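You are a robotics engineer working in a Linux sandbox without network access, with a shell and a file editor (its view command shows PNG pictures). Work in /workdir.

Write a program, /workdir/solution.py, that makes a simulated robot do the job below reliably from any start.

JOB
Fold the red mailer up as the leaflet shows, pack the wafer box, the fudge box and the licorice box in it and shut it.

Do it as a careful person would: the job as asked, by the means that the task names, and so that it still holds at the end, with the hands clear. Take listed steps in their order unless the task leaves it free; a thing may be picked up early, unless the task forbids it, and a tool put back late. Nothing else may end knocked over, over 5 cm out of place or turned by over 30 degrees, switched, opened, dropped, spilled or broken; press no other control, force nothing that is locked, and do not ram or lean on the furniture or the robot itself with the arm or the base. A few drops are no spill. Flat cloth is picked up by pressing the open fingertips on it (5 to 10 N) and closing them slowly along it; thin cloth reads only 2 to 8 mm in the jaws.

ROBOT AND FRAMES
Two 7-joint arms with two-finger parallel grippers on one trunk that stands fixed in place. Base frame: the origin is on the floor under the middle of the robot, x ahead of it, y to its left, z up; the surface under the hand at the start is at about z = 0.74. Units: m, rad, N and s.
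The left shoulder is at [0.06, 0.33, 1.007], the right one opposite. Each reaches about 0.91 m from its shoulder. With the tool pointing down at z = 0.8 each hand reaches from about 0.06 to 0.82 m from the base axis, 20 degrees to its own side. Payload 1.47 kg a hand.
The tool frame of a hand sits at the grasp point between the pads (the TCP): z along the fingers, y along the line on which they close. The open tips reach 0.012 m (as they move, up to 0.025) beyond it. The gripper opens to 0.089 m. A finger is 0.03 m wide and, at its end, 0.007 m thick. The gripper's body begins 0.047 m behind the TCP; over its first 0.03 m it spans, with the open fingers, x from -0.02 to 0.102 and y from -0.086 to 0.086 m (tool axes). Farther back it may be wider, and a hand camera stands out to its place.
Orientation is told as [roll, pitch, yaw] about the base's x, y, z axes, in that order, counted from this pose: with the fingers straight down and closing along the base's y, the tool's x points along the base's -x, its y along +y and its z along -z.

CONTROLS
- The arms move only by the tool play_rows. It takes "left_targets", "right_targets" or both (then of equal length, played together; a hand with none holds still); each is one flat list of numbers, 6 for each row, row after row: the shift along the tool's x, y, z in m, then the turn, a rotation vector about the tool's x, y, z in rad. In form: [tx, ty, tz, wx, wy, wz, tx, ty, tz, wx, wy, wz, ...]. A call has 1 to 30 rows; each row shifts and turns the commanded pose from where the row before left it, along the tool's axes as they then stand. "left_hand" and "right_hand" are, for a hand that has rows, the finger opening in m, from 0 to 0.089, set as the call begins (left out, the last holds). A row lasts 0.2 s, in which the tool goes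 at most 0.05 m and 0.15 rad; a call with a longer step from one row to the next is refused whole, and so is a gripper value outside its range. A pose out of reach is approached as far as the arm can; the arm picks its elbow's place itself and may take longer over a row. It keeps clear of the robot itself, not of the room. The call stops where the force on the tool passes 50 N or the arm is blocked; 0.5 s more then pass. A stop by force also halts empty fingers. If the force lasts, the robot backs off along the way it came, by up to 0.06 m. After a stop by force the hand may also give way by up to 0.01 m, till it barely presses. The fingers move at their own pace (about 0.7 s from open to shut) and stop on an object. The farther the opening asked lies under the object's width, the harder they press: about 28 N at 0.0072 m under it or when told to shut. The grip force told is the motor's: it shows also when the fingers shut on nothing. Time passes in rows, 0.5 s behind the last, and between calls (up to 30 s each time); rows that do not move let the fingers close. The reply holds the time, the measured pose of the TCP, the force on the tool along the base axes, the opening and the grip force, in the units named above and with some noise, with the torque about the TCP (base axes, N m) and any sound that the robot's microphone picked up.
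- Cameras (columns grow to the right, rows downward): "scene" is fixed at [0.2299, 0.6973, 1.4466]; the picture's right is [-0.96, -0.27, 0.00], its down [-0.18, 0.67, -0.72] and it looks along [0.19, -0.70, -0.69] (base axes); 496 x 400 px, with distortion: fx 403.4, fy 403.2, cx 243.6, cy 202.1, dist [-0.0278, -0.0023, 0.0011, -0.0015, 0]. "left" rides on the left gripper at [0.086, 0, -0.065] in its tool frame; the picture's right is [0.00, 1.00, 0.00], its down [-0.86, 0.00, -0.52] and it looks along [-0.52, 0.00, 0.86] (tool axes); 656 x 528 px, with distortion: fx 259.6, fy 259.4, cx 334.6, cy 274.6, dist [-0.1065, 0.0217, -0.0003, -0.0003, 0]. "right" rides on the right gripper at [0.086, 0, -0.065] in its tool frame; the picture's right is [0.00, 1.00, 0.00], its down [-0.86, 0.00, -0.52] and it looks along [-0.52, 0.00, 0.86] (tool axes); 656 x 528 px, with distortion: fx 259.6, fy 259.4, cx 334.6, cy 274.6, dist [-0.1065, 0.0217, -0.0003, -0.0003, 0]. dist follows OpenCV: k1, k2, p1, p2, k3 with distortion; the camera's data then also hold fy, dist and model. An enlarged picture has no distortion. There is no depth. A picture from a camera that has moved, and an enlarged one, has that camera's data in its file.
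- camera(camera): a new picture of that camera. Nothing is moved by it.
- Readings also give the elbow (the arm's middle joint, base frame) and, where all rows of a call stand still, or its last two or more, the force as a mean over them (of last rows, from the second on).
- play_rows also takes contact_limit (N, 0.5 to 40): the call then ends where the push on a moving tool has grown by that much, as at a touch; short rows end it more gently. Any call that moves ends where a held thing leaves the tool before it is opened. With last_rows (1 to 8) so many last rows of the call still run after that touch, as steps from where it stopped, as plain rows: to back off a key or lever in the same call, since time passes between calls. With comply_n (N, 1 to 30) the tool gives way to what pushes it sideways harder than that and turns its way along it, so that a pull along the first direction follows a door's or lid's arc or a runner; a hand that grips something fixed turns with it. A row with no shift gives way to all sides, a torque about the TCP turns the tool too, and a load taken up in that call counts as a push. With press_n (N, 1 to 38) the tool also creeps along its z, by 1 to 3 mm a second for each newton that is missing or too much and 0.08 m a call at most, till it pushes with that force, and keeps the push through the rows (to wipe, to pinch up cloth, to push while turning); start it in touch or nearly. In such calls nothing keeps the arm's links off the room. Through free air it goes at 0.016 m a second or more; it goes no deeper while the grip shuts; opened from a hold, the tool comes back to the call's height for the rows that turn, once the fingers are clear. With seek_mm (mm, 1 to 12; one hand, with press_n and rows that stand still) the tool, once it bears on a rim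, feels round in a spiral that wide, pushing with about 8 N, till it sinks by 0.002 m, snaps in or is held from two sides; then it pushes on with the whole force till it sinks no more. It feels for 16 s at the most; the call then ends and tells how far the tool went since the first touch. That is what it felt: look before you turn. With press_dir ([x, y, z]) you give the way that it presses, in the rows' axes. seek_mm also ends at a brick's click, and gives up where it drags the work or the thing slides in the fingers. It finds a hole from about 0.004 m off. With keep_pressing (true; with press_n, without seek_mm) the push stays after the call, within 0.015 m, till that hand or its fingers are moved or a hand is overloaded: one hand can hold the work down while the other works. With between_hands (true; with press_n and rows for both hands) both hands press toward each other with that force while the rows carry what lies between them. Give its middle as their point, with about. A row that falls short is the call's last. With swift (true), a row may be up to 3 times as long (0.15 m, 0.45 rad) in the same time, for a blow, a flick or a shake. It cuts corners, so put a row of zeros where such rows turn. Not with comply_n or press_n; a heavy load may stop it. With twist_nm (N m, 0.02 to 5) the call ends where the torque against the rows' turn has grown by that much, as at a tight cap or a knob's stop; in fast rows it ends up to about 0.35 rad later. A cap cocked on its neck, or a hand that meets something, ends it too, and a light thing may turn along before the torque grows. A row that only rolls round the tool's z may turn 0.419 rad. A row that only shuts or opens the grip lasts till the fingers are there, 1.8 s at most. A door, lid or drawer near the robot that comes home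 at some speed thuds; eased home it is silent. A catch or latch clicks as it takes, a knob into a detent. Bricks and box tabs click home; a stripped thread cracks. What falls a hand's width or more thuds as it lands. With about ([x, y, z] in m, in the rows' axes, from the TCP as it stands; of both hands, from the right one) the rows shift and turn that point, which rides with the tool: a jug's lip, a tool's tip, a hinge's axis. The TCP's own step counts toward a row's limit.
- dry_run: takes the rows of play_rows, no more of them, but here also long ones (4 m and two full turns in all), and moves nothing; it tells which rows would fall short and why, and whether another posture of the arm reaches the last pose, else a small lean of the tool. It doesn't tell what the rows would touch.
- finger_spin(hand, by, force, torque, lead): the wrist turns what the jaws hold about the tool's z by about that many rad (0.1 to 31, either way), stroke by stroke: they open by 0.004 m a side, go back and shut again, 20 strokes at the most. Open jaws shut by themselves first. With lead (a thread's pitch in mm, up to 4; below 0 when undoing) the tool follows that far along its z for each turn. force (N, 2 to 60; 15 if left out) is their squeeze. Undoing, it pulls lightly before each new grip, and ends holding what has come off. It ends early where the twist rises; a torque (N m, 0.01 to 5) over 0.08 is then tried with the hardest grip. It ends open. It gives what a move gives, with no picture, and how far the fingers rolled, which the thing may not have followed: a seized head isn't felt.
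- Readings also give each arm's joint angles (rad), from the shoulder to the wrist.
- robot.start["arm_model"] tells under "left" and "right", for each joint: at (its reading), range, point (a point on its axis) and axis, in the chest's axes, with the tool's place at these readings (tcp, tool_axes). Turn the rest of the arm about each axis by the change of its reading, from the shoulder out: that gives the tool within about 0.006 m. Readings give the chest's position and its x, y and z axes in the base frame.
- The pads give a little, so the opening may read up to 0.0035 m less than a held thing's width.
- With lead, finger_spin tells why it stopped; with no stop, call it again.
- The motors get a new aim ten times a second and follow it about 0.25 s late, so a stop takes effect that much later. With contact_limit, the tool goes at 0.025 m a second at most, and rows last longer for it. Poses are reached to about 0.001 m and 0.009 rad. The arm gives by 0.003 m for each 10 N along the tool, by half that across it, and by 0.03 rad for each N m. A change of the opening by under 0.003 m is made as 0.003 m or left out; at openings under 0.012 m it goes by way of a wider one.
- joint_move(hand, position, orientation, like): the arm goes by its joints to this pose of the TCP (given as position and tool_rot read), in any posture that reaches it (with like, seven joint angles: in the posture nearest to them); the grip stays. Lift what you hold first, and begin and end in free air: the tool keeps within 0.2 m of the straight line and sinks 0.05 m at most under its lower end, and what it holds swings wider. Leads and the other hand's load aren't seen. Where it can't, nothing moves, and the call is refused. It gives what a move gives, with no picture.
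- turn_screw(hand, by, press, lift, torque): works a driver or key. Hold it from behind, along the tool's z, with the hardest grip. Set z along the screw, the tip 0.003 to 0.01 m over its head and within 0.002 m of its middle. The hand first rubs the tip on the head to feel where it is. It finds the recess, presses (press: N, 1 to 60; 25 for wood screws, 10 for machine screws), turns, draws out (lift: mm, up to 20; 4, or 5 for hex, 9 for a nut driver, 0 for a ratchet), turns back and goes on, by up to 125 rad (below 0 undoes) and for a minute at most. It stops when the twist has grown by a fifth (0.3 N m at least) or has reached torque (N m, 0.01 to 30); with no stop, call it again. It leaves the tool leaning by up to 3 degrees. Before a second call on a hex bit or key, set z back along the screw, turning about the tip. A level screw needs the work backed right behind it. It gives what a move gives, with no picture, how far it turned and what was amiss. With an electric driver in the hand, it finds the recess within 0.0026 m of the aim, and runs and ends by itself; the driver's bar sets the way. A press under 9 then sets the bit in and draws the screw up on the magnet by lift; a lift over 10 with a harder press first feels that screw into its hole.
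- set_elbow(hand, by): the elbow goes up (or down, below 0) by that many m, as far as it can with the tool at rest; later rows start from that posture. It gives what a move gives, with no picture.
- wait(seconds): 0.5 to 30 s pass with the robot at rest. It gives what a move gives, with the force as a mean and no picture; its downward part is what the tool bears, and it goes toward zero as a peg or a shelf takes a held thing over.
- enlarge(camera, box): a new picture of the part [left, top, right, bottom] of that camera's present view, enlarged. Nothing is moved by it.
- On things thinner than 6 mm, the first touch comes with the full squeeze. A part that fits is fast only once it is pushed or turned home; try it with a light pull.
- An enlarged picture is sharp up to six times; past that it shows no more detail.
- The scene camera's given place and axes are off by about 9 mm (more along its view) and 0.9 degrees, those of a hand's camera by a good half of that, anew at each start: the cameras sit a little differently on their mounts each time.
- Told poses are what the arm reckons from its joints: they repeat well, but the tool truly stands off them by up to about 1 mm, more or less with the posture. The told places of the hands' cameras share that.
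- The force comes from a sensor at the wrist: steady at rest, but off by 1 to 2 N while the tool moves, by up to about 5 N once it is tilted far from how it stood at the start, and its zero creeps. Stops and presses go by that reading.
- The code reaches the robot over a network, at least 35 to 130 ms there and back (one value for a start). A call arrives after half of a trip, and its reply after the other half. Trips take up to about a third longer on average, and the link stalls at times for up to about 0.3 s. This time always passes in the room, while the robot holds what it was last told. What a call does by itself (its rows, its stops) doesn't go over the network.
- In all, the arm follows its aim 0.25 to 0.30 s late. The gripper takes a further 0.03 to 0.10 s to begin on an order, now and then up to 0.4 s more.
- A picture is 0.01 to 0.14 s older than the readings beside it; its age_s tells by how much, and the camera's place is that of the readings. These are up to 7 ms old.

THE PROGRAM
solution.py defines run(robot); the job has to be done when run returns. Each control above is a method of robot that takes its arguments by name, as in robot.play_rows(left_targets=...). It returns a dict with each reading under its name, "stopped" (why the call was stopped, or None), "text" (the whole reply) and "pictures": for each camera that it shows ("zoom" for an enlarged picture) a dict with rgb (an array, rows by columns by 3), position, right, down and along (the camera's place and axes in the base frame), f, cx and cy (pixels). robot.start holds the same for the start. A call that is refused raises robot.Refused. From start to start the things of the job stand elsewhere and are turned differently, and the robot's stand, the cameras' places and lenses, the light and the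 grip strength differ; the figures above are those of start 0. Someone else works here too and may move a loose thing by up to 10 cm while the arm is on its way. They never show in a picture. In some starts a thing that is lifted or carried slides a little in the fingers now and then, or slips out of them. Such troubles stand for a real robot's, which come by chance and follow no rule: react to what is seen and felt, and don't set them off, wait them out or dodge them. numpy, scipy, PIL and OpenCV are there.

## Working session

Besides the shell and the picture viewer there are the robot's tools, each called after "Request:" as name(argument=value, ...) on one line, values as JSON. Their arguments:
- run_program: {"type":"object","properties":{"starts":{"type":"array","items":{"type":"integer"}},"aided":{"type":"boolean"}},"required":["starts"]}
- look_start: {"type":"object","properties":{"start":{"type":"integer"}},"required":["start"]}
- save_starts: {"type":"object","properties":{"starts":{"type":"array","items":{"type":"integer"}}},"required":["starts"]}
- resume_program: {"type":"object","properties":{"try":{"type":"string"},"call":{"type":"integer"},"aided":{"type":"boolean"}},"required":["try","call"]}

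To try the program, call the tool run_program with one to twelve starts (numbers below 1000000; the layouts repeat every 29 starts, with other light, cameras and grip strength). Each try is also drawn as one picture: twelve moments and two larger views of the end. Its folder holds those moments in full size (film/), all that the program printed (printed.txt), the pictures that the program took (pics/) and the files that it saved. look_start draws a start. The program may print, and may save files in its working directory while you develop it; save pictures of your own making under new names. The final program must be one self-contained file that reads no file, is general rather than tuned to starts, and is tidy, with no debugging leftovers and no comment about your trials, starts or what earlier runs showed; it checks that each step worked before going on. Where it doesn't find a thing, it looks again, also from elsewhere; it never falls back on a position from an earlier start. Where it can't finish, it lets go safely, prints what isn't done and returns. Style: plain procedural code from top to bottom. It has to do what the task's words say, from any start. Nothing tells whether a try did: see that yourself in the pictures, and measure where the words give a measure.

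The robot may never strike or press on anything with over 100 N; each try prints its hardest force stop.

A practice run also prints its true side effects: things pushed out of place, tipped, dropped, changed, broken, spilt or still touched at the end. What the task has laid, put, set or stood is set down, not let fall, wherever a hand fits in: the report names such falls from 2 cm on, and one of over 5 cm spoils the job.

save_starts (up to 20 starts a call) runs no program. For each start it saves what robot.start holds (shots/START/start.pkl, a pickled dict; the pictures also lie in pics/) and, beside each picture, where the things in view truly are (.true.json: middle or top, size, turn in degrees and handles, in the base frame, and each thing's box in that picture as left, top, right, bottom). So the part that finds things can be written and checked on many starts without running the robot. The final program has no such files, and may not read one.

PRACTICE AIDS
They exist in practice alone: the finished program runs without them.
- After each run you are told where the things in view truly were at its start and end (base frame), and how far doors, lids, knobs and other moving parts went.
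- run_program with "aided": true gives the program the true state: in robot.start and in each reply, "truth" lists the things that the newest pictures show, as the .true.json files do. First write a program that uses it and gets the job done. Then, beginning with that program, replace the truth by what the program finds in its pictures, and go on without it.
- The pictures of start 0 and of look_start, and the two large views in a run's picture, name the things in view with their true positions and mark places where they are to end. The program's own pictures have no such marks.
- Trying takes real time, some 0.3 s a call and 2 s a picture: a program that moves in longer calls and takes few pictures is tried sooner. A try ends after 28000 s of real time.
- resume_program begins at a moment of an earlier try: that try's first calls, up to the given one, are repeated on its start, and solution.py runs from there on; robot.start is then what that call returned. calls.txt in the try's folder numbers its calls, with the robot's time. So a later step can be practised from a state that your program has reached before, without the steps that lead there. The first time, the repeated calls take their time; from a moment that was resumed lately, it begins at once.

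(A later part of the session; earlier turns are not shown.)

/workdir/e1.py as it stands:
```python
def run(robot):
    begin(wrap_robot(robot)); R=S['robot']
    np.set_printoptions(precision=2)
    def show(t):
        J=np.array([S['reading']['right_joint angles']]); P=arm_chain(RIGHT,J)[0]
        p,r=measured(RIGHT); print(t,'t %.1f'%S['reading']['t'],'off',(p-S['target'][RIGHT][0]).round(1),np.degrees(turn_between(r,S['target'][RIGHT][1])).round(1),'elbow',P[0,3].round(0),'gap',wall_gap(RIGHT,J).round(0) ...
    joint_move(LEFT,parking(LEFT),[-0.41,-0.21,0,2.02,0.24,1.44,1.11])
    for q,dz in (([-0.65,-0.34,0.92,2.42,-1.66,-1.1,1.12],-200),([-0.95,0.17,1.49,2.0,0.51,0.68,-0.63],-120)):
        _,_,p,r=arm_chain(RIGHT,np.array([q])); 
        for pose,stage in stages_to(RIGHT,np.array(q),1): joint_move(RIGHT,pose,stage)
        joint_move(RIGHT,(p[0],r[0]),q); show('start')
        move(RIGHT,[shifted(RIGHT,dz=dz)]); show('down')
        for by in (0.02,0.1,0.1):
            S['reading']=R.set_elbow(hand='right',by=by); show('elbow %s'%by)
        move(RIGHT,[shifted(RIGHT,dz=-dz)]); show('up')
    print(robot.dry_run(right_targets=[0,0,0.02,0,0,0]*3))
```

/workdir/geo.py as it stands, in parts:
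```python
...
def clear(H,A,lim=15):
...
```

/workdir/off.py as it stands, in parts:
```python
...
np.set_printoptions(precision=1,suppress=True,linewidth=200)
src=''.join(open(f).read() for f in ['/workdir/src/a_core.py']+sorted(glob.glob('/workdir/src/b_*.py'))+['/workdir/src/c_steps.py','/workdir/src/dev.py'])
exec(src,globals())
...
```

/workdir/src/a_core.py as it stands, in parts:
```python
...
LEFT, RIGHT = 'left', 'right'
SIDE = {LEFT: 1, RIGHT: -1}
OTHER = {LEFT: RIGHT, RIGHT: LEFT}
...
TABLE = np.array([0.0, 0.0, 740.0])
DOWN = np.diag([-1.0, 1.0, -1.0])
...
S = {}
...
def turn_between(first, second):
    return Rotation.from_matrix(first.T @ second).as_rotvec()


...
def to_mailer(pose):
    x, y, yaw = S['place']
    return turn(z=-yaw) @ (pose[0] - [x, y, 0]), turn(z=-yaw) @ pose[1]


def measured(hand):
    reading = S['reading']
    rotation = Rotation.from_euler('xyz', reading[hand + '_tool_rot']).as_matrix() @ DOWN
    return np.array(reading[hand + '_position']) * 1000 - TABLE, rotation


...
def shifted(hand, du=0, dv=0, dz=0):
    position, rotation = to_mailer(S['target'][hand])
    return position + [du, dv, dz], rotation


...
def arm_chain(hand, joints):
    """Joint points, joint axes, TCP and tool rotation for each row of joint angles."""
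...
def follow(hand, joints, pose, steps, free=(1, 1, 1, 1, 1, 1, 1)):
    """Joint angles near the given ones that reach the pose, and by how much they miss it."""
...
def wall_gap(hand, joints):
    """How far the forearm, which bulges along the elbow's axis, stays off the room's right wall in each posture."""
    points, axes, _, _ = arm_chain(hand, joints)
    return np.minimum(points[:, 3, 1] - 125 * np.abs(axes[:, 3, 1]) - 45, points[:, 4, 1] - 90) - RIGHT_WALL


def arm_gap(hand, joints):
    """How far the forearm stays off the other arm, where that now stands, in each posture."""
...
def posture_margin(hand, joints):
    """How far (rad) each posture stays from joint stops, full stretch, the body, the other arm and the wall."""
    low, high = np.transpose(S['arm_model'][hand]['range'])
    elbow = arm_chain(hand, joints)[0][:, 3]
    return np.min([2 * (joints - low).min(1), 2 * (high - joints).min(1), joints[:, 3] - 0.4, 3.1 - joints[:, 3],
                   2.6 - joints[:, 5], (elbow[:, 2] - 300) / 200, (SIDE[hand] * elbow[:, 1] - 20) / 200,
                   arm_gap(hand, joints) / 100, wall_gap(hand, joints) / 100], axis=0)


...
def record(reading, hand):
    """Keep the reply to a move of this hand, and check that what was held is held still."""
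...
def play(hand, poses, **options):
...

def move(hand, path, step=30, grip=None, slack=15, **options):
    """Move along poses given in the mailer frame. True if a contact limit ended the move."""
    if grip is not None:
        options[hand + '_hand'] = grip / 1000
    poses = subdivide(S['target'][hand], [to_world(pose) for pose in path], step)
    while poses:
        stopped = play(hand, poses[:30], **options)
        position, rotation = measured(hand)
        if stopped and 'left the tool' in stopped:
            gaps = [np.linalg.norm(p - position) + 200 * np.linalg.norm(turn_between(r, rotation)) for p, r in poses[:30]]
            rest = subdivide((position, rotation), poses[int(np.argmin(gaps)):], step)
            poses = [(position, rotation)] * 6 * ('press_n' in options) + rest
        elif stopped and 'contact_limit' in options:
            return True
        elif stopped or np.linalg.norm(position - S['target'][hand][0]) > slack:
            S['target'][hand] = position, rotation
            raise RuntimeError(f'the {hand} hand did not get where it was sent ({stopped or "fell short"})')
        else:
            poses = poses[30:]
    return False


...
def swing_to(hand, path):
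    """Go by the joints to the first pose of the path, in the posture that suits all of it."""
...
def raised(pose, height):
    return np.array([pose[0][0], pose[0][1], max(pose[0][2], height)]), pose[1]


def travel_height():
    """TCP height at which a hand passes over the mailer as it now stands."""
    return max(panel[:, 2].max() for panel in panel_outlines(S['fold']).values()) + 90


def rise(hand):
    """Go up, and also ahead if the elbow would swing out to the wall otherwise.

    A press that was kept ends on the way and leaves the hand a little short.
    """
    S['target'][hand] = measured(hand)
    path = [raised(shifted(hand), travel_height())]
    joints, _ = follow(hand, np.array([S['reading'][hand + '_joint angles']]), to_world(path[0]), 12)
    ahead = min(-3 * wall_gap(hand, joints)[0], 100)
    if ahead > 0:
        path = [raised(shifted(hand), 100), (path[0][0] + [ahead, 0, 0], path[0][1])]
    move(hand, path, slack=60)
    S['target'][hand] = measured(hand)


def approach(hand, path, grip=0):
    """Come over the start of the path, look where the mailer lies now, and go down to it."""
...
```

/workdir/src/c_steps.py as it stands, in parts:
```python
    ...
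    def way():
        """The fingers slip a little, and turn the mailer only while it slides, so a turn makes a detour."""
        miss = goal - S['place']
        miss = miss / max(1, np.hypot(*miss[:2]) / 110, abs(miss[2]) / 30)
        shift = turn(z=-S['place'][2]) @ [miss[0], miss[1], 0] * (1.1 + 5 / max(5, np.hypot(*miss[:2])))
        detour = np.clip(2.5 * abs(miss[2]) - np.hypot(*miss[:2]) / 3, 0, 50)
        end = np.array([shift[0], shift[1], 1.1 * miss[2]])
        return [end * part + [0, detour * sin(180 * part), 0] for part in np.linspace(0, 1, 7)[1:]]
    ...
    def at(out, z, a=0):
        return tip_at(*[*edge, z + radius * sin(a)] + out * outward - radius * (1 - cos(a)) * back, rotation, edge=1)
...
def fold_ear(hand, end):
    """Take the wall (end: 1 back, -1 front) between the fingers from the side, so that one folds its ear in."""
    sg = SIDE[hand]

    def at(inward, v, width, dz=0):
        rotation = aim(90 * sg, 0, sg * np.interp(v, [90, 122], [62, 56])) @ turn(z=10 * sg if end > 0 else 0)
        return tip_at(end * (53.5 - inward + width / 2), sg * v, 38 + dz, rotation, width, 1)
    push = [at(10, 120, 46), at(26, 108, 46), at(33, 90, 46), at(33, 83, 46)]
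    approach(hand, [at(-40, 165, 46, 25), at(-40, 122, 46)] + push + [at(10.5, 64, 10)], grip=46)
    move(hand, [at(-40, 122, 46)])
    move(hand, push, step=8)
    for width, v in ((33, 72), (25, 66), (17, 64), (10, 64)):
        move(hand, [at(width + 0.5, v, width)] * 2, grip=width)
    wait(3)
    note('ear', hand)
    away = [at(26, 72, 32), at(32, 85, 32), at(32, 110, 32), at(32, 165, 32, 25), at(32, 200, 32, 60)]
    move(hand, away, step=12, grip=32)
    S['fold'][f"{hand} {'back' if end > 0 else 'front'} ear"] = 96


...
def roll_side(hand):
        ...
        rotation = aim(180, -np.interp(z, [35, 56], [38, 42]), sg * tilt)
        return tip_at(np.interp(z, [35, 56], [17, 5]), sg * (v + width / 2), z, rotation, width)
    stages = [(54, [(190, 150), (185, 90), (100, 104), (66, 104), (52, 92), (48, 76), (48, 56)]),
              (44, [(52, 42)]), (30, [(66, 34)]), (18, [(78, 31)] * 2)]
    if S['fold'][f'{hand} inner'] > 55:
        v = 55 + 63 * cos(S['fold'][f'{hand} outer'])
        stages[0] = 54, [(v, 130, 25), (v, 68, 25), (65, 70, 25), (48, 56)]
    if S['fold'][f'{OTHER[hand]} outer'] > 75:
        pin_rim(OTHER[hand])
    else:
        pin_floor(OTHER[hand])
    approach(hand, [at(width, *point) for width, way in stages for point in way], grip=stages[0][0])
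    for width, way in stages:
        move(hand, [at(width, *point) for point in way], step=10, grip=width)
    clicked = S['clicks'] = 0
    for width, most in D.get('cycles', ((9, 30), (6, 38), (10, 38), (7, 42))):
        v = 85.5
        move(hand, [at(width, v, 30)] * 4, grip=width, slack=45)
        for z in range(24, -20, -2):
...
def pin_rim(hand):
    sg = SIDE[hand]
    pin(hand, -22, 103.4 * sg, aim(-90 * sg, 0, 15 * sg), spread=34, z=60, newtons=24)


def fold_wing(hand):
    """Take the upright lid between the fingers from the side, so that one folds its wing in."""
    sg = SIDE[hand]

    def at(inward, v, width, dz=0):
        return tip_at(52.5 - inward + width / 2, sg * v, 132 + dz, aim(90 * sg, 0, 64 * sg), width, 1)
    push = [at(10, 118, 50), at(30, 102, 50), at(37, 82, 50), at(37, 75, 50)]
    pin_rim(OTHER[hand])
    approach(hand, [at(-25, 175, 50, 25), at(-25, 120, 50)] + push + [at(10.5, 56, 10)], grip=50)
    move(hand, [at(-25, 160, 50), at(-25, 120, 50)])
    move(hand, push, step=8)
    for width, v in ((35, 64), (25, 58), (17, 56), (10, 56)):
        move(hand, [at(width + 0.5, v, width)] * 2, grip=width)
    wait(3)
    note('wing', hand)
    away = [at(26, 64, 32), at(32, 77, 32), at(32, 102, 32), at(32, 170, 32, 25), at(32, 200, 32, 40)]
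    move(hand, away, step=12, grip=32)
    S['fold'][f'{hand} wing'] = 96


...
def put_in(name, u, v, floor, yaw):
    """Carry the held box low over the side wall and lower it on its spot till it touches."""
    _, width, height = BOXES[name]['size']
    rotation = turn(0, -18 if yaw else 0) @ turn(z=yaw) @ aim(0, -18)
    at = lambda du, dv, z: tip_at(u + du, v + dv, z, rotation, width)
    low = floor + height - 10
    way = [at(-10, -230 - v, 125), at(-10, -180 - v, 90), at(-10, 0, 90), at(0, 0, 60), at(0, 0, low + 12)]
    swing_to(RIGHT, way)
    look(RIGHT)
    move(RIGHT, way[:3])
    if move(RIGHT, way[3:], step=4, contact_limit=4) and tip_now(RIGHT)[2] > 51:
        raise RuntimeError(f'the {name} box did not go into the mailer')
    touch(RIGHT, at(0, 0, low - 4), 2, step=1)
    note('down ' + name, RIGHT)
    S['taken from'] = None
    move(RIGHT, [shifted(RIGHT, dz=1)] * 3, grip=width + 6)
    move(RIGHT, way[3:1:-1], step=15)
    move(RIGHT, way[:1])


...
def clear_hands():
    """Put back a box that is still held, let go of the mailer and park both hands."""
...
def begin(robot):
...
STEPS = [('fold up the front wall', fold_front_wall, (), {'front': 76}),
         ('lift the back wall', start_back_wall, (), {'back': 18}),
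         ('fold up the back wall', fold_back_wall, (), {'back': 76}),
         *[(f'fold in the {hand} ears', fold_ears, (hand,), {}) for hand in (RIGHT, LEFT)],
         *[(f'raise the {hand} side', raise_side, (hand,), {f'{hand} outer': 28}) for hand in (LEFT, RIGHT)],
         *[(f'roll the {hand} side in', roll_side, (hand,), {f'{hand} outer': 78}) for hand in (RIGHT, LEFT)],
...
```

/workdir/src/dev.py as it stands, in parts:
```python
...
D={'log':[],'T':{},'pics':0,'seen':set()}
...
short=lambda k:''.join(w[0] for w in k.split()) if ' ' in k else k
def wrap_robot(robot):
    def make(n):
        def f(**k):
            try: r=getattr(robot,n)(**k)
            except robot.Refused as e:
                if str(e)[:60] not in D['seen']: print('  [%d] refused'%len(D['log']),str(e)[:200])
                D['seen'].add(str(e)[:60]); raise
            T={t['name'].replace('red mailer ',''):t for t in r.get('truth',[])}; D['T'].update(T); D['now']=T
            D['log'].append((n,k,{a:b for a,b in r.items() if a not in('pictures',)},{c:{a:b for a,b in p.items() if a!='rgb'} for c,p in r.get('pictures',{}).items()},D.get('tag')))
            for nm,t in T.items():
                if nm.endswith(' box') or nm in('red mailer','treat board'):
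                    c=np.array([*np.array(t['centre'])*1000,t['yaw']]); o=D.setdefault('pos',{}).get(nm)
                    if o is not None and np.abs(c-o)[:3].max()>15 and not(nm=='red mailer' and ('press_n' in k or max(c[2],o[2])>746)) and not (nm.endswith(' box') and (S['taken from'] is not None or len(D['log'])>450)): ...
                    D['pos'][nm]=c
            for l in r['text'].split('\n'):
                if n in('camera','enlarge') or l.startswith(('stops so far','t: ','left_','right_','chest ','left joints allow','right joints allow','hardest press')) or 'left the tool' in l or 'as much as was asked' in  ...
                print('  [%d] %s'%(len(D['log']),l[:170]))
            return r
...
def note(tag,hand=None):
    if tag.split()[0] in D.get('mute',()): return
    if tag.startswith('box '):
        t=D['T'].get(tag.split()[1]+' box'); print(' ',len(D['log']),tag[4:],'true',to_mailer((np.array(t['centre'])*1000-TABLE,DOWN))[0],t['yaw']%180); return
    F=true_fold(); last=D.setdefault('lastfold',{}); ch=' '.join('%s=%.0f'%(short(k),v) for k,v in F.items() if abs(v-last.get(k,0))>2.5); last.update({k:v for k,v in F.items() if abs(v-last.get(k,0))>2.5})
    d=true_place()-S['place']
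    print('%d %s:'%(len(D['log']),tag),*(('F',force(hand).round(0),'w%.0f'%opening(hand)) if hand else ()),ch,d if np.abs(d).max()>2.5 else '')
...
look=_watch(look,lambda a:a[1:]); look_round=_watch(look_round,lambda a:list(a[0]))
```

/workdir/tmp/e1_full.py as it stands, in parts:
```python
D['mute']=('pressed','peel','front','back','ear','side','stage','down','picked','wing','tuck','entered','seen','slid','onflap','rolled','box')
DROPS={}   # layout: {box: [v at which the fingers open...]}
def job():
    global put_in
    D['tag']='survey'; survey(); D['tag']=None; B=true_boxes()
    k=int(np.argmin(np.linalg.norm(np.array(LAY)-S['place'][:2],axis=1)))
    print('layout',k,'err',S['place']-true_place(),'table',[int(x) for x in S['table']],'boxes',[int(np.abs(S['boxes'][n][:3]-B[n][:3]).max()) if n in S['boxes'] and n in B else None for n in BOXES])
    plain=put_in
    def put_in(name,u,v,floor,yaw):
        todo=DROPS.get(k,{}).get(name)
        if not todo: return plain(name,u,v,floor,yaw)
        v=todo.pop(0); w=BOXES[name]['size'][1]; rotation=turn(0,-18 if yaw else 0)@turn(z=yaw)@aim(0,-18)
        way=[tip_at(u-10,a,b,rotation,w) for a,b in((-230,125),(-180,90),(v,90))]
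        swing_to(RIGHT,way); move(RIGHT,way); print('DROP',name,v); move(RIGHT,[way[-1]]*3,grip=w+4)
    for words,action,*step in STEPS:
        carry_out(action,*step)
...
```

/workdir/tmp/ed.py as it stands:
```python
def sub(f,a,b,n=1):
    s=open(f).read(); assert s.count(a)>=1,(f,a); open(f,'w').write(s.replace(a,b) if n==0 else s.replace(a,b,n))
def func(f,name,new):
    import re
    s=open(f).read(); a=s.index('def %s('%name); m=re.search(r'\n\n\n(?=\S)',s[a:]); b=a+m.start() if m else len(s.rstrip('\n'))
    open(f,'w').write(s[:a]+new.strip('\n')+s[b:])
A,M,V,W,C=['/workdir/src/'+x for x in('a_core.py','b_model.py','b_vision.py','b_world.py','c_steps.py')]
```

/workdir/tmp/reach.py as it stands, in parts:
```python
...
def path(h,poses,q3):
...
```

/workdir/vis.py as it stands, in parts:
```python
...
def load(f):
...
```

```bash
cd /workdir && cp tmp/e1_full.py e1.py && cat > tmp/p7.py <<'E'
from ed import *
sub(A,"(SIDE[hand] * elbow[:, 1] - 20) / 200,","(elbow[:, 1] - 120 if hand == LEFT else -20 - elbow[:, 1]) / 200,")
sub(A,'''def move(hand, path, step=30''','''def rows_off_wall(hand, poses):
    """How many of these rows the arm plays before its elbow leans out to the wall."""
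    joints = np.array([S['reading'][hand + '_joint angles']])
    for count, pose in enumerate(poses if hand == RIGHT else ()):
        joints, _ = follow(hand, joints, pose, 3)
        if wall_gap(hand, joints)[0] < 0 and arm_chain(hand, joints)[1][0, 3, 2] > 0.07:
            return count
    return len(poses)


def move(hand, path, step=30''')
sub(A,'''        stopped = play(hand, poses[:30], **options)
        position, rotation = measured(hand)
        if stopped and 'left the tool' in stopped:
            gaps = [np.linalg.norm(p - position) + 200 * np.linalg.norm(turn_between(r, rotation)) for p, r in poses[:30]]
''','''        count = rows_off_wall(hand, poses[:30])
        if not count:
            record(S['robot'].set_elbow(hand=hand, by=0.1), hand)
            count = max(rows_off_wall(hand, poses[:30]), 1)
        stopped = play(hand, poses[:count], **options)
        position, rotation = measured(hand)
        if stopped and 'left the tool' in stopped:
            gaps = [np.linalg.norm(p - position) + 200 * np.linalg.norm(turn_between(r, rotation)) for p, r in poses[:count]]
''')
sub(A,"            poses = poses[30:]","            poses = poses[count:]")
func(A,'rise','''
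def rise(hand):
    """Go straight up. A press that was kept ends on the way and leaves the hand a little short."""
    S['target'][hand] = measured(hand)
    move(hand, [raised(shifted(hand), travel_height())], slack=60)
    S['target'][hand] = measured(hand)
''')
sub('/workdir/src/dev.py',"or 'left the tool' in l or","or 'left the tool' in l or n=='set_elbow' and 'out of reach' in l or")
sub('/workdir/src/dev.py',"            for nm,t in T.items():\n                if nm.endswith","            if n=='set_elbow': print(' E%d'%len(D['log']),end='')\n            for nm,t in T.items():\n                if nm.endswith")
E
cd tmp && python p7.py && cd .. && cat > tmp/mk.py <<'E'
# kinematic mock of the folding steps at a given place
import sys,pickle,numpy as np,time
sys.path.insert(0,'/workdir')
import off
from off import *
G=off.__dict__; LOG=[]; np.set_printoptions(precision=2,suppress=True,linewidth=220)
START=pickle.load(open('/workdir/shots/4/start.pkl','rb'))
class Mock:
    class Refused(Exception): pass
    def __init__(s): s.start=START; s.r={k:v for k,v in START.items() if k!='pictures'}; s.r['text']='click'; s.r['stopped']=None; s.n=0
    def setp(s,h,p,R): s.r=dict(s.r); s.r[h+'_position']=p; s.r[h+'_tool_rot']=Rotation.from_matrix(R@DOWN).as_euler('xyz')
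    def pose(s,h): return np.array(s.r[h+'_position']),Rotation.from_euler('xyz',s.r[h+'_tool_rot']).as_matrix()@DOWN
    def log(s,h,q,e,step):
        low,high=np.transpose(S['arm_model'][h]['range']); LOG.append((CUR[0],h,wall_gap(h,q)[0],min((q-low).min(),(high-q).min()),arm_gap(h,q)[0],e,step,q[0]))
    def play_rows(s,**k):
        h='left' if 'left_targets' in k else 'right'; p,R=s.pose(h); rows=np.reshape(k[h+'_targets'],(-1,6))
        if 'contact_limit' in k: rows=rows[:max(1,len(rows)//2)]
        q=np.array([s.r[h+'_joint angles']])
        for r in rows:
            p=p+R@r[:3]; R=R@Rotation.from_rotvec(r[3:]).as_matrix(); b=q
            q,e=follow(h,q,(p*1000-TABLE,R),4); s.log(h,q,e[0],np.abs(q-b).max())
        s.setp(h,p,R); s.r[h+'_joint angles']=q[0]; s.r['stopped']='touch' if 'contact_limit' in k else None
        if 'press_dir' in k: s.r[h+'_ft_force']=-10*R@k['press_dir']
        else: s.r[h+'_ft_force']=np.array([0,0,5.])
        if h+'_hand' in k: s.r[h+'_gripper_width']=k[h+'_hand']
        return s.r
    def set_elbow(s,hand,by):
        h=hand; p,R=s.pose(h); q=np.array([s.r[h+'_joint angles']]); low,high=np.transpose(S['arm_model'][h]['range']); EL.append(CUR[0])
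        for _ in range(80):
            P,A,tcp,_=arm_chain(h,q); J=np.dstack([np.cross(A,tcp[:,None]-P),300*A])[0].T; n=np.linalg.svd(J)[2][-1]
            z=lambda q: arm_chain(h,q)[0][0,3,2]; c=max((q+0.04*n,q-0.04*n),key=z); c=follow(h,c,(p*1000-TABLE,R),2)[0]
            if z(c)<=z(q)+0.01 or (c<low).any() or (c>high).any(): break
            q=c
        s.r=dict(s.r); s.r[h+'_joint angles']=q[0]; s.r['stopped']=None; return s.r
    def joint_move(s,hand,position,orientation,like):
        s.setp(hand,np.array(position),Rotation.from_euler('xyz',orientation).as_matrix()@DOWN); s.r[hand+'_joint angles']=np.array(like); s.r['stopped']=None; return s.r
    def wait(s,seconds): return s.r
CUR=['']; EL=[]
def flook(hand,*c):
    S['held at']={h:measured(h)[0] for h in SIDE}
    for k in c: S['fold'][k]=6
    return [{'camera':hand}]
G.update(look=flook,note=lambda *a,**k:None,slide_to=lambda *a,**k:None,ear_angle=lambda *a:96,stages_to=lambda *a:[])
def trial(place,steps):
    LOG.clear(); EL.clear(); begin(Mock()); S['place']=np.array(place,float); S['table']=(200,700); S['boxes']={}; clear_hands()
    if steps[0]>2: S['fold'].update(front=87,back=86)
    for k in steps:
        words,f,a,_=STEPS[k]; CUR[0]=f.__name__+''.join(' '+x[0] for x in a)
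        try: f(*a)
        except RuntimeError as e: print('   ',CUR[0],e)
        clear_hands()
    out=[]
    for key in dict.fromkeys((l[0],l[1]) for l in LOG):
        A=np.array([l[2:7] for l in LOG if (l[0],l[1])==key]); g,j,a,e,st=A[:,0].min(),A[:,1].min(),A[:,2].min(),A[:,3].max(),A[:,4].max(); ne=EL.count(key[0]) if key[1]==RIGHT else 0
        t=' '.join(x for x,c in(('wall%.0f'%g,g<-12),('lim%.2f'%j,j<0.05),('arm%.0f'%a,a<-15),('miss%.0f'%e,e>4),('step%.1f'%st,st>0.55),('E%d'%ne,ne>0)) if c)
        if t: out.append('%s/%s: %s'%(key[0],key[1][0],t))
    return out
if __name__=='__main__':
    from multiprocessing import Pool
    places=[(x,y,a) for x,y,a in((463,189,-9),(471,244,-15),(464,249,-11),(471,284,-14),(500,170,0),(455,170,0),(455,230,-5),(480,215,-5),(530,170,5),(530,230,0),(490,140,5),(460,150,-8),(470,200,-18),(500,260,-5))]
    with Pool(4) as p:
        for pl,o in zip(places,p.starmap(trial,[(pl,[3,4,5,6,7,8,12,13,14,15]) for pl in places])): print(pl,' | '.join(o))
E
nproc; time python tmp/mk.py
```

```text
2
(463, 189, -9) fold_ears r/r: E1
(471, 244, -15) fold_ears l/l: miss5
(464, 249, -11) fold_ears r/r: wall-18 E1
(471, 284, -14) fold_ears r/r: E2 | fold_ears l/l: miss16 | fold_wing l/l: miss12
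(500, 170, 0) 
(455, 170, 0) fold_ears r/r: wall-22 E1 | fold_wing r/r: wall-23 E1
(455, 230, -5) fold_ears r/r: wall-17 E1 | fold_wing r/r: wall-16 E3
(480, 215, -5) fold_wing r/r: wall-20 E1
(530, 170, 5) 
(530, 230, 0) 
(490, 140, 5) 
(460, 150, -8) raise_side r/r: wall-17 E1 | fold_wing r/r: wall-34 lim0.02 E2
(470, 200, -18) 
(500, 260, -5) 
real	0m48.436s
user	1m33.948s
sys	0m0.168s
```

```bash
cd /workdir && cat > tmp/mk2.py <<'E'
from mk import *
import sys
place=eval(sys.argv[1]); steps=eval(sys.argv[2]); key=sys.argv[3]
print(trial(place,steps)); last=None
for l in LOG:
    if l[0].startswith(key) and l[1]==RIGHT and (last is None or np.abs(l[7]-last).max()>0.2):
        P,A,tcp,R=arm_chain(RIGHT,l[7][None]); print('  tcp',tcp[0].round(0),'elb',P[0,3].round(0),'wr',P[0,4].round(0),'az %.2f gap %.0f'%(A[0,3,2],l[2]),l[7]); last=l[7]
E
cd tmp; python mk2.py "(455,170,0)" "[3]" fold_ears | tail -22;  python mk2.py "(460,150,-8)" "[3,4,5,6,7,8,12]" fold_wing
```

```text
['fold_ears r/r: wall-22 E1']
  tcp [ 440. -140.  310.] elb [  14. -231.  544.] wr [ 364. -201.  549.] az -0.35 gap 87 [-0.75 -0.46  0.89  2.08  0.63  1.38  1.53]
  tcp [574. -23. 310.] elb [ 159. -247.  535.] wr [ 502. -214.  468.] az -0.24 gap 68 [ 1.02  0.32 -0.9   1.79  1.3   1.32 -2.07]
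  tcp [574. -23. 200.] elb [ 187. -216.  511.] wr [ 510. -205.  372.] az -0.34 gap 104 [ 0.96  0.48 -0.83  1.89  1.46  1.29 -2.3 ]
  tcp [574. -23.  91.] elb [ 227. -185.  467.] wr [ 519. -198.  272.] az -0.42 gap 141 [ 0.87  0.7  -0.72  1.89  1.64  1.3  -2.5 ]
  tcp [508.  34.  37.] elb [ 211. -163.  462.] wr [ 461. -145.  217.] az -0.37 gap 169 [ 0.97  0.71 -0.61  2.04  1.84  1.2  -2.65]
  tcp [495. -45.  85.] elb [ 187. -208.  507.] wr [ 447. -216.  272.] az -0.32 gap 114 [ 0.97  0.49 -0.75  2.21  1.62  1.21 -2.64]
  tcp [495. -59. 178.] elb [ 142. -265.  546.] wr [ 436. -236.  356.] az -0.17 gap 49 [ 1.06  0.22 -0.87  2.23  1.38  1.14 -2.43]
  tcp [495. -59. 257.] elb [ 112. -317.  560.] wr [ 427. -245.  423.] az -0.00 gap -4 [ 1.13  0.   -0.9   2.19  1.17  1.07 -2.2 ]
  tcp [495. -59. 310.] elb [  96. -336.  563.] wr [ 423. -250.  467.] az 0.05 gap -22 [ 0.88 -0.08 -0.64  2.14  1.07  1.09 -2.05]
  tcp [338. -23. 310.] elb [ -81. -160.  467.] wr [ 266. -214.  467.] az -0.59 gap 176 [-0.71 -0.95  0.81  2.56  1.57  1.7  -1.88]
  tcp [338. -23. 200.] elb [ -57. -153.  476.] wr [ 274. -205.  371.] az -0.68 gap 185 [-0.76 -0.87  1.09  2.7   1.75  1.57 -2.13]
  tcp [338. -23. 145.] elb [ -27. -147.  485.] wr [ 280. -200.  324.] az -0.68 gap 190 [-0.87 -0.78  1.3   2.73  1.86  1.5  -2.27]
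  tcp [338. -23.  91.] elb [  14. -134.  487.] wr [ 289. -195.  276.] az -0.66 gap 195 [-1.08 -0.72  1.58  2.71  1.97  1.46 -2.43]
  tcp [338.  -1.  51.] elb [  36. -115.  472.] wr [ 292. -172.  239.] az -0.66 gap 218 [-1.22 -0.75  1.82  2.66  2.11  1.44 -2.49]
  tcp [394.  26.  38.] elb [ 78. -88. 440.] wr [ 345. -149.  221.] az -0.71 gap 241 [-1.44 -0.87  1.97  2.45  2.15  1.5  -2.44]
  tcp [418. -38.  78.] elb [  95. -102.  456.] wr [ 369. -209.  264.] az -0.73 gap 181 [-1.5  -0.84  1.78  2.48  1.93  1.6  -2.45]
  tcp [455. -50. 170.] elb [  88. -124.  480.] wr [ 398. -227.  349.] az -0.69 gap 163 [-1.45 -0.76  1.54  2.37  1.73  1.64 -2.28]
  tcp [455. -50. 254.] elb [  59. -138.  495.] wr [ 390. -233.  425.] az -0.64 gap 157 [-1.3  -0.73  1.28  2.31  1.62  1.7  -2.12]
  tcp [ 440. -140.  300.] elb [  14. -230.  544.] wr [ 364. -200.  539.] az -0.35 gap 88 [-0.75 -0.46  0.9   2.11  0.63  1.36  1.52]
['raise_side r/r: wall-17 E1', 'fold_wing r/r: wall-34 lim0.02 E2']
  tcp [ 440. -140.  310.] elb [  14. -231.  544.] wr [ 364. -201.  549.] az -0.35 gap 87 [-0.75 -0.46  0.89  2.08  0.63  1.38  1.53]
  tcp [533. -65. 310.] elb [ 103. -276.  557.] wr [ 436. -260.  448.] az -0.17 gap 37 [-1.38 -0.17  1.49  2.13  1.43  1.23 -2.02]
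  tcp [533. -65. 284.] elb [ 113. -274.  555.] wr [ 439. -259.  425.] az -0.17 gap 38 [-1.58 -0.17  1.7   2.16  1.46  1.21 -2.08]
  tcp [533. -65. 205.] elb [ 144. -217.  530.] wr [ 447. -255.  357.] az -0.37 gap 102 [-1.85 -0.4   1.92  2.2   1.66  1.36 -2.26]
  tcp [535. -50. 128.] elb [ 179. -175.  492.] wr [ 457. -238.  286.] az -0.49 gap 152 [-1.99 -0.61  2.1   2.19  1.84  1.43 -2.39]
  tcp [489.  15. 128.] elb [ 139. -176.  510.] wr [ 410. -173.  286.] az -0.42 gap 154 [-1.78 -0.51  2.12  2.28  1.94  1.25 -2.39]
  tcp [469. -52. 154.] elb [ 125. -235.  542.] wr [ 392. -239.  314.] az -0.27 gap 83 [-1.73 -0.3   1.95  2.42  1.74  1.22 -2.43]
  tcp [464. -81. 197.] elb [ 105. -325.  561.] wr [ 382. -271.  352.] az 0.01 gap -13 [-2.53  0.03  2.72  2.46  1.48  1.02 -2.33]
  tcp [464. -81. 282.] elb [  54. -338.  565.] wr [ 370. -276.  423.] az 0.02 gap -25 [-2.85  0.2   3.03  2.41  1.34  1.05 -2.08]
  tcp [ 440. -140.  300.] elb [  14. -230.  544.] wr [ 364. -200.  539.] az -0.35 gap 88 [-0.75 -0.46  0.9   2.11  0.63  1.36  1.52]
```

```bash
cd /workdir && cat > tmp/p8.py <<'E'
from ed import *
func(A,'rows_off_wall','''
def steer_elbow(hand, poses):
    """Move the right elbow inward if these rows would bring it to the wall. Tells how many of them to play now.

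    An elbow that leans inward goes farther in as it is lowered; one that leans outward comes in as it is raised.
    """
    for tries in range(3 if hand == RIGHT else 0):
        postures = [np.array([S['reading'][hand + '_joint angles']])]
        for pose in poses:
            postures.append(follow(hand, postures[-1], pose, 3)[0])
        gaps, leans = wall_gap(hand, np.vstack(postures))[1:], arm_chain(hand, np.vstack(postures))[1][:, 3, 2]
        outward = (gaps < 0) & (leans[1:] > 0.07)
        if tries < 2 and (outward[0] or gaps.min() < -8 and leans[0] < -0.12):
            record(S['robot'].set_elbow(hand=hand, by=0.1 if outward[0] else -0.025), hand)
        else:
            return max(np.argmax(outward), 1) if outward.any() else len(poses)
    return len(poses)
''')
sub(A,'''        count = rows_off_wall(hand, poses[:30])
        if not count:
            record(S['robot'].set_elbow(hand=hand, by=0.1), hand)
            count = max(rows_off_wall(hand, poses[:30]), 1)
''','''        count = steer_elbow(hand, poses[:30])
''')
# plan the way out as well
sub(C,'''    approach(hand, [at(-40, 165, 46, 25), at(-40, 122, 46)] + push + [at(10.5, 64, 10)], grip=46)
''','''    away = [at(26, 72, 32), at(32, 85, 32), at(32, 110, 32), at(32, 165, 32, 25), at(32, 200, 32, 60)]
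    approach(hand, [at(-40, 165, 46, 25), at(-40, 122, 46)] + push + [at(10.5, 64, 10)] + away, grip=46)
''')
sub(C,'''    note('ear', hand)
    away = [at(26, 72, 32), at(32, 85, 32), at(32, 110, 32), at(32, 165, 32, 25), at(32, 200, 32, 60)]
''','''    note('ear', hand)
''')
sub(C,'''    pin_rim(OTHER[hand])
    approach(hand, [at(-25, 175, 50, 25), at(-25, 120, 50)] + push + [at(10.5, 56, 10)], grip=50)
''','''    away = [at(26, 64, 32), at(32, 77, 32), at(32, 102, 32), at(32, 170, 32, 25), at(32, 200, 32, 40)]
    pin_rim(OTHER[hand])
    approach(hand, [at(-25, 175, 50, 25), at(-25, 120, 50)] + push + [at(10.5, 56, 10)] + away, grip=50)
''')
sub(C,'''    note('wing', hand)
    away = [at(26, 64, 32), at(32, 77, 32), at(32, 102, 32), at(32, 170, 32, 25), at(32, 200, 32, 40)]
''','''    note('wing', hand)
''')
sub(C,"    swing_to(RIGHT, way)\n    look(RIGHT)","    swing_to(RIGHT, way + [raised(way[0], travel_height())])\n    look(RIGHT)")
E
cd tmp && python p8.py && python - <<'E'
s=open('mk.py').read()
s=s.replace("""        for _ in range(80):""","""        goal=arm_chain(h,q)[0][0,3,2]+1000*by
        for _ in range(80):""").replace("z=lambda q: arm_chain(h,q)[0][0,3,2];","z=lambda q: -abs(arm_chain(h,q)[0][0,3,2]-goal);")
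s=s.replace("        try: f(*a)\n","        try: f(*a) if f is not pack else fake_pack(a[0])\n").replace("def trial(","""def fake_pack(name):
    swing_to(RIGHT,[to_mailer((np.array([500,-200,150.]),DOWN))]); put_in(name,*S['free spots'].pop(0))
def trial(""").replace("[3,4,5,6,7,8,12,13,14,15]","list(range(3,16))").replace("Pool(4)","Pool(2)")
open('mk.py','w').write(s)
E
cd .. && time python tmp/mk.py
```

```text
    pack l the licorice box did not go into the mailer
    pack f the fudge box did not go into the mailer
    pack w the wafer box did not go into the mailer
    pack l the licorice box did not go into the mailer
    pack f the fudge box did not go into the mailer
    pack w the wafer box did not go into the mailer
    pack l the licorice box did not go into the mailer
    pack f the fudge box did not go into the mailer
    pack w the wafer box did not go into the mailer
    pack l the licorice box did not go into the mailer
    pack f the fudge box did not go into the mailer
    pack w the wafer box did not go into the mailer
    pack l the licorice box did not go into the mailer
    pack f the fudge box did not go into the mailer
    pack w the wafer box did not go into the mailer
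    pack l the licorice box did not go into the mailer
    pack f the fudge box did not go into the mailer
    pack w the wafer box did not go into the mailer
    pack l the licorice box did not go into the mailer
    pack f the fudge box did not go into the mailer
    pack w the wafer box did not go into the mailer
    pack l the licorice box did not go into the mailer
    pack f the fudge box did not go into the mailer
    pack w the wafer box did not go into the mailer
    pack l the licorice box did not go into the mailer
    pack f the fudge box did not go into the mailer
    pack w the wafer box did not go into the mailer
    pack l the licorice box did not go into the mailer
    pack f the fudge box did not go into the mailer
    pack w the wafer box did not go into the mailer
    pack l the licorice box did not go into the mailer
    pack f the fudge box did not go into the mailer
    pack w the wafer box did not go into the mailer
    pack l the licorice box did not go into the mailer
    pack f the fudge box did not go into the mailer
    pack w the wafer box did not go into the mailer
    pack l the licorice box did not go into the mailer
    pack f the fudge box did not go into the mailer
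    pack w the wafer box did not go into the mailer
    pack l the licorice box did not go into the mailer
    pack f the fudge box did not go into the mailer
    pack w the wafer box did not go into the mailer
(463, 189, -9) 
(471, 244, -15) fold_ears l/l: miss5 | pack l/r: miss38
(464, 249, -11) pack l/r: miss33
(471, 284, -14) fold_ears l/l: miss16 | pack l/r: miss67 | pack f/r: miss19 | fold_wing l/l: miss12
(500, 170, 0) 
(455, 170, 0) 
(455, 230, -5) pack l/r: miss7
(480, 215, -5) pack l/r: miss6
(530, 170, 5) 
(530, 230, 0) pack l/r: miss33
(490, 140, 5) 
(460, 150, -8) raise_side r/r: wall-17 E1 | fold_wing r/r: wall-20 E1
(470, 200, -18) pack l/r: miss9
(500, 260, -5) pack l/r: miss48
real	0m51.521s
user	1m28.525s
sys	0m0.094s
```

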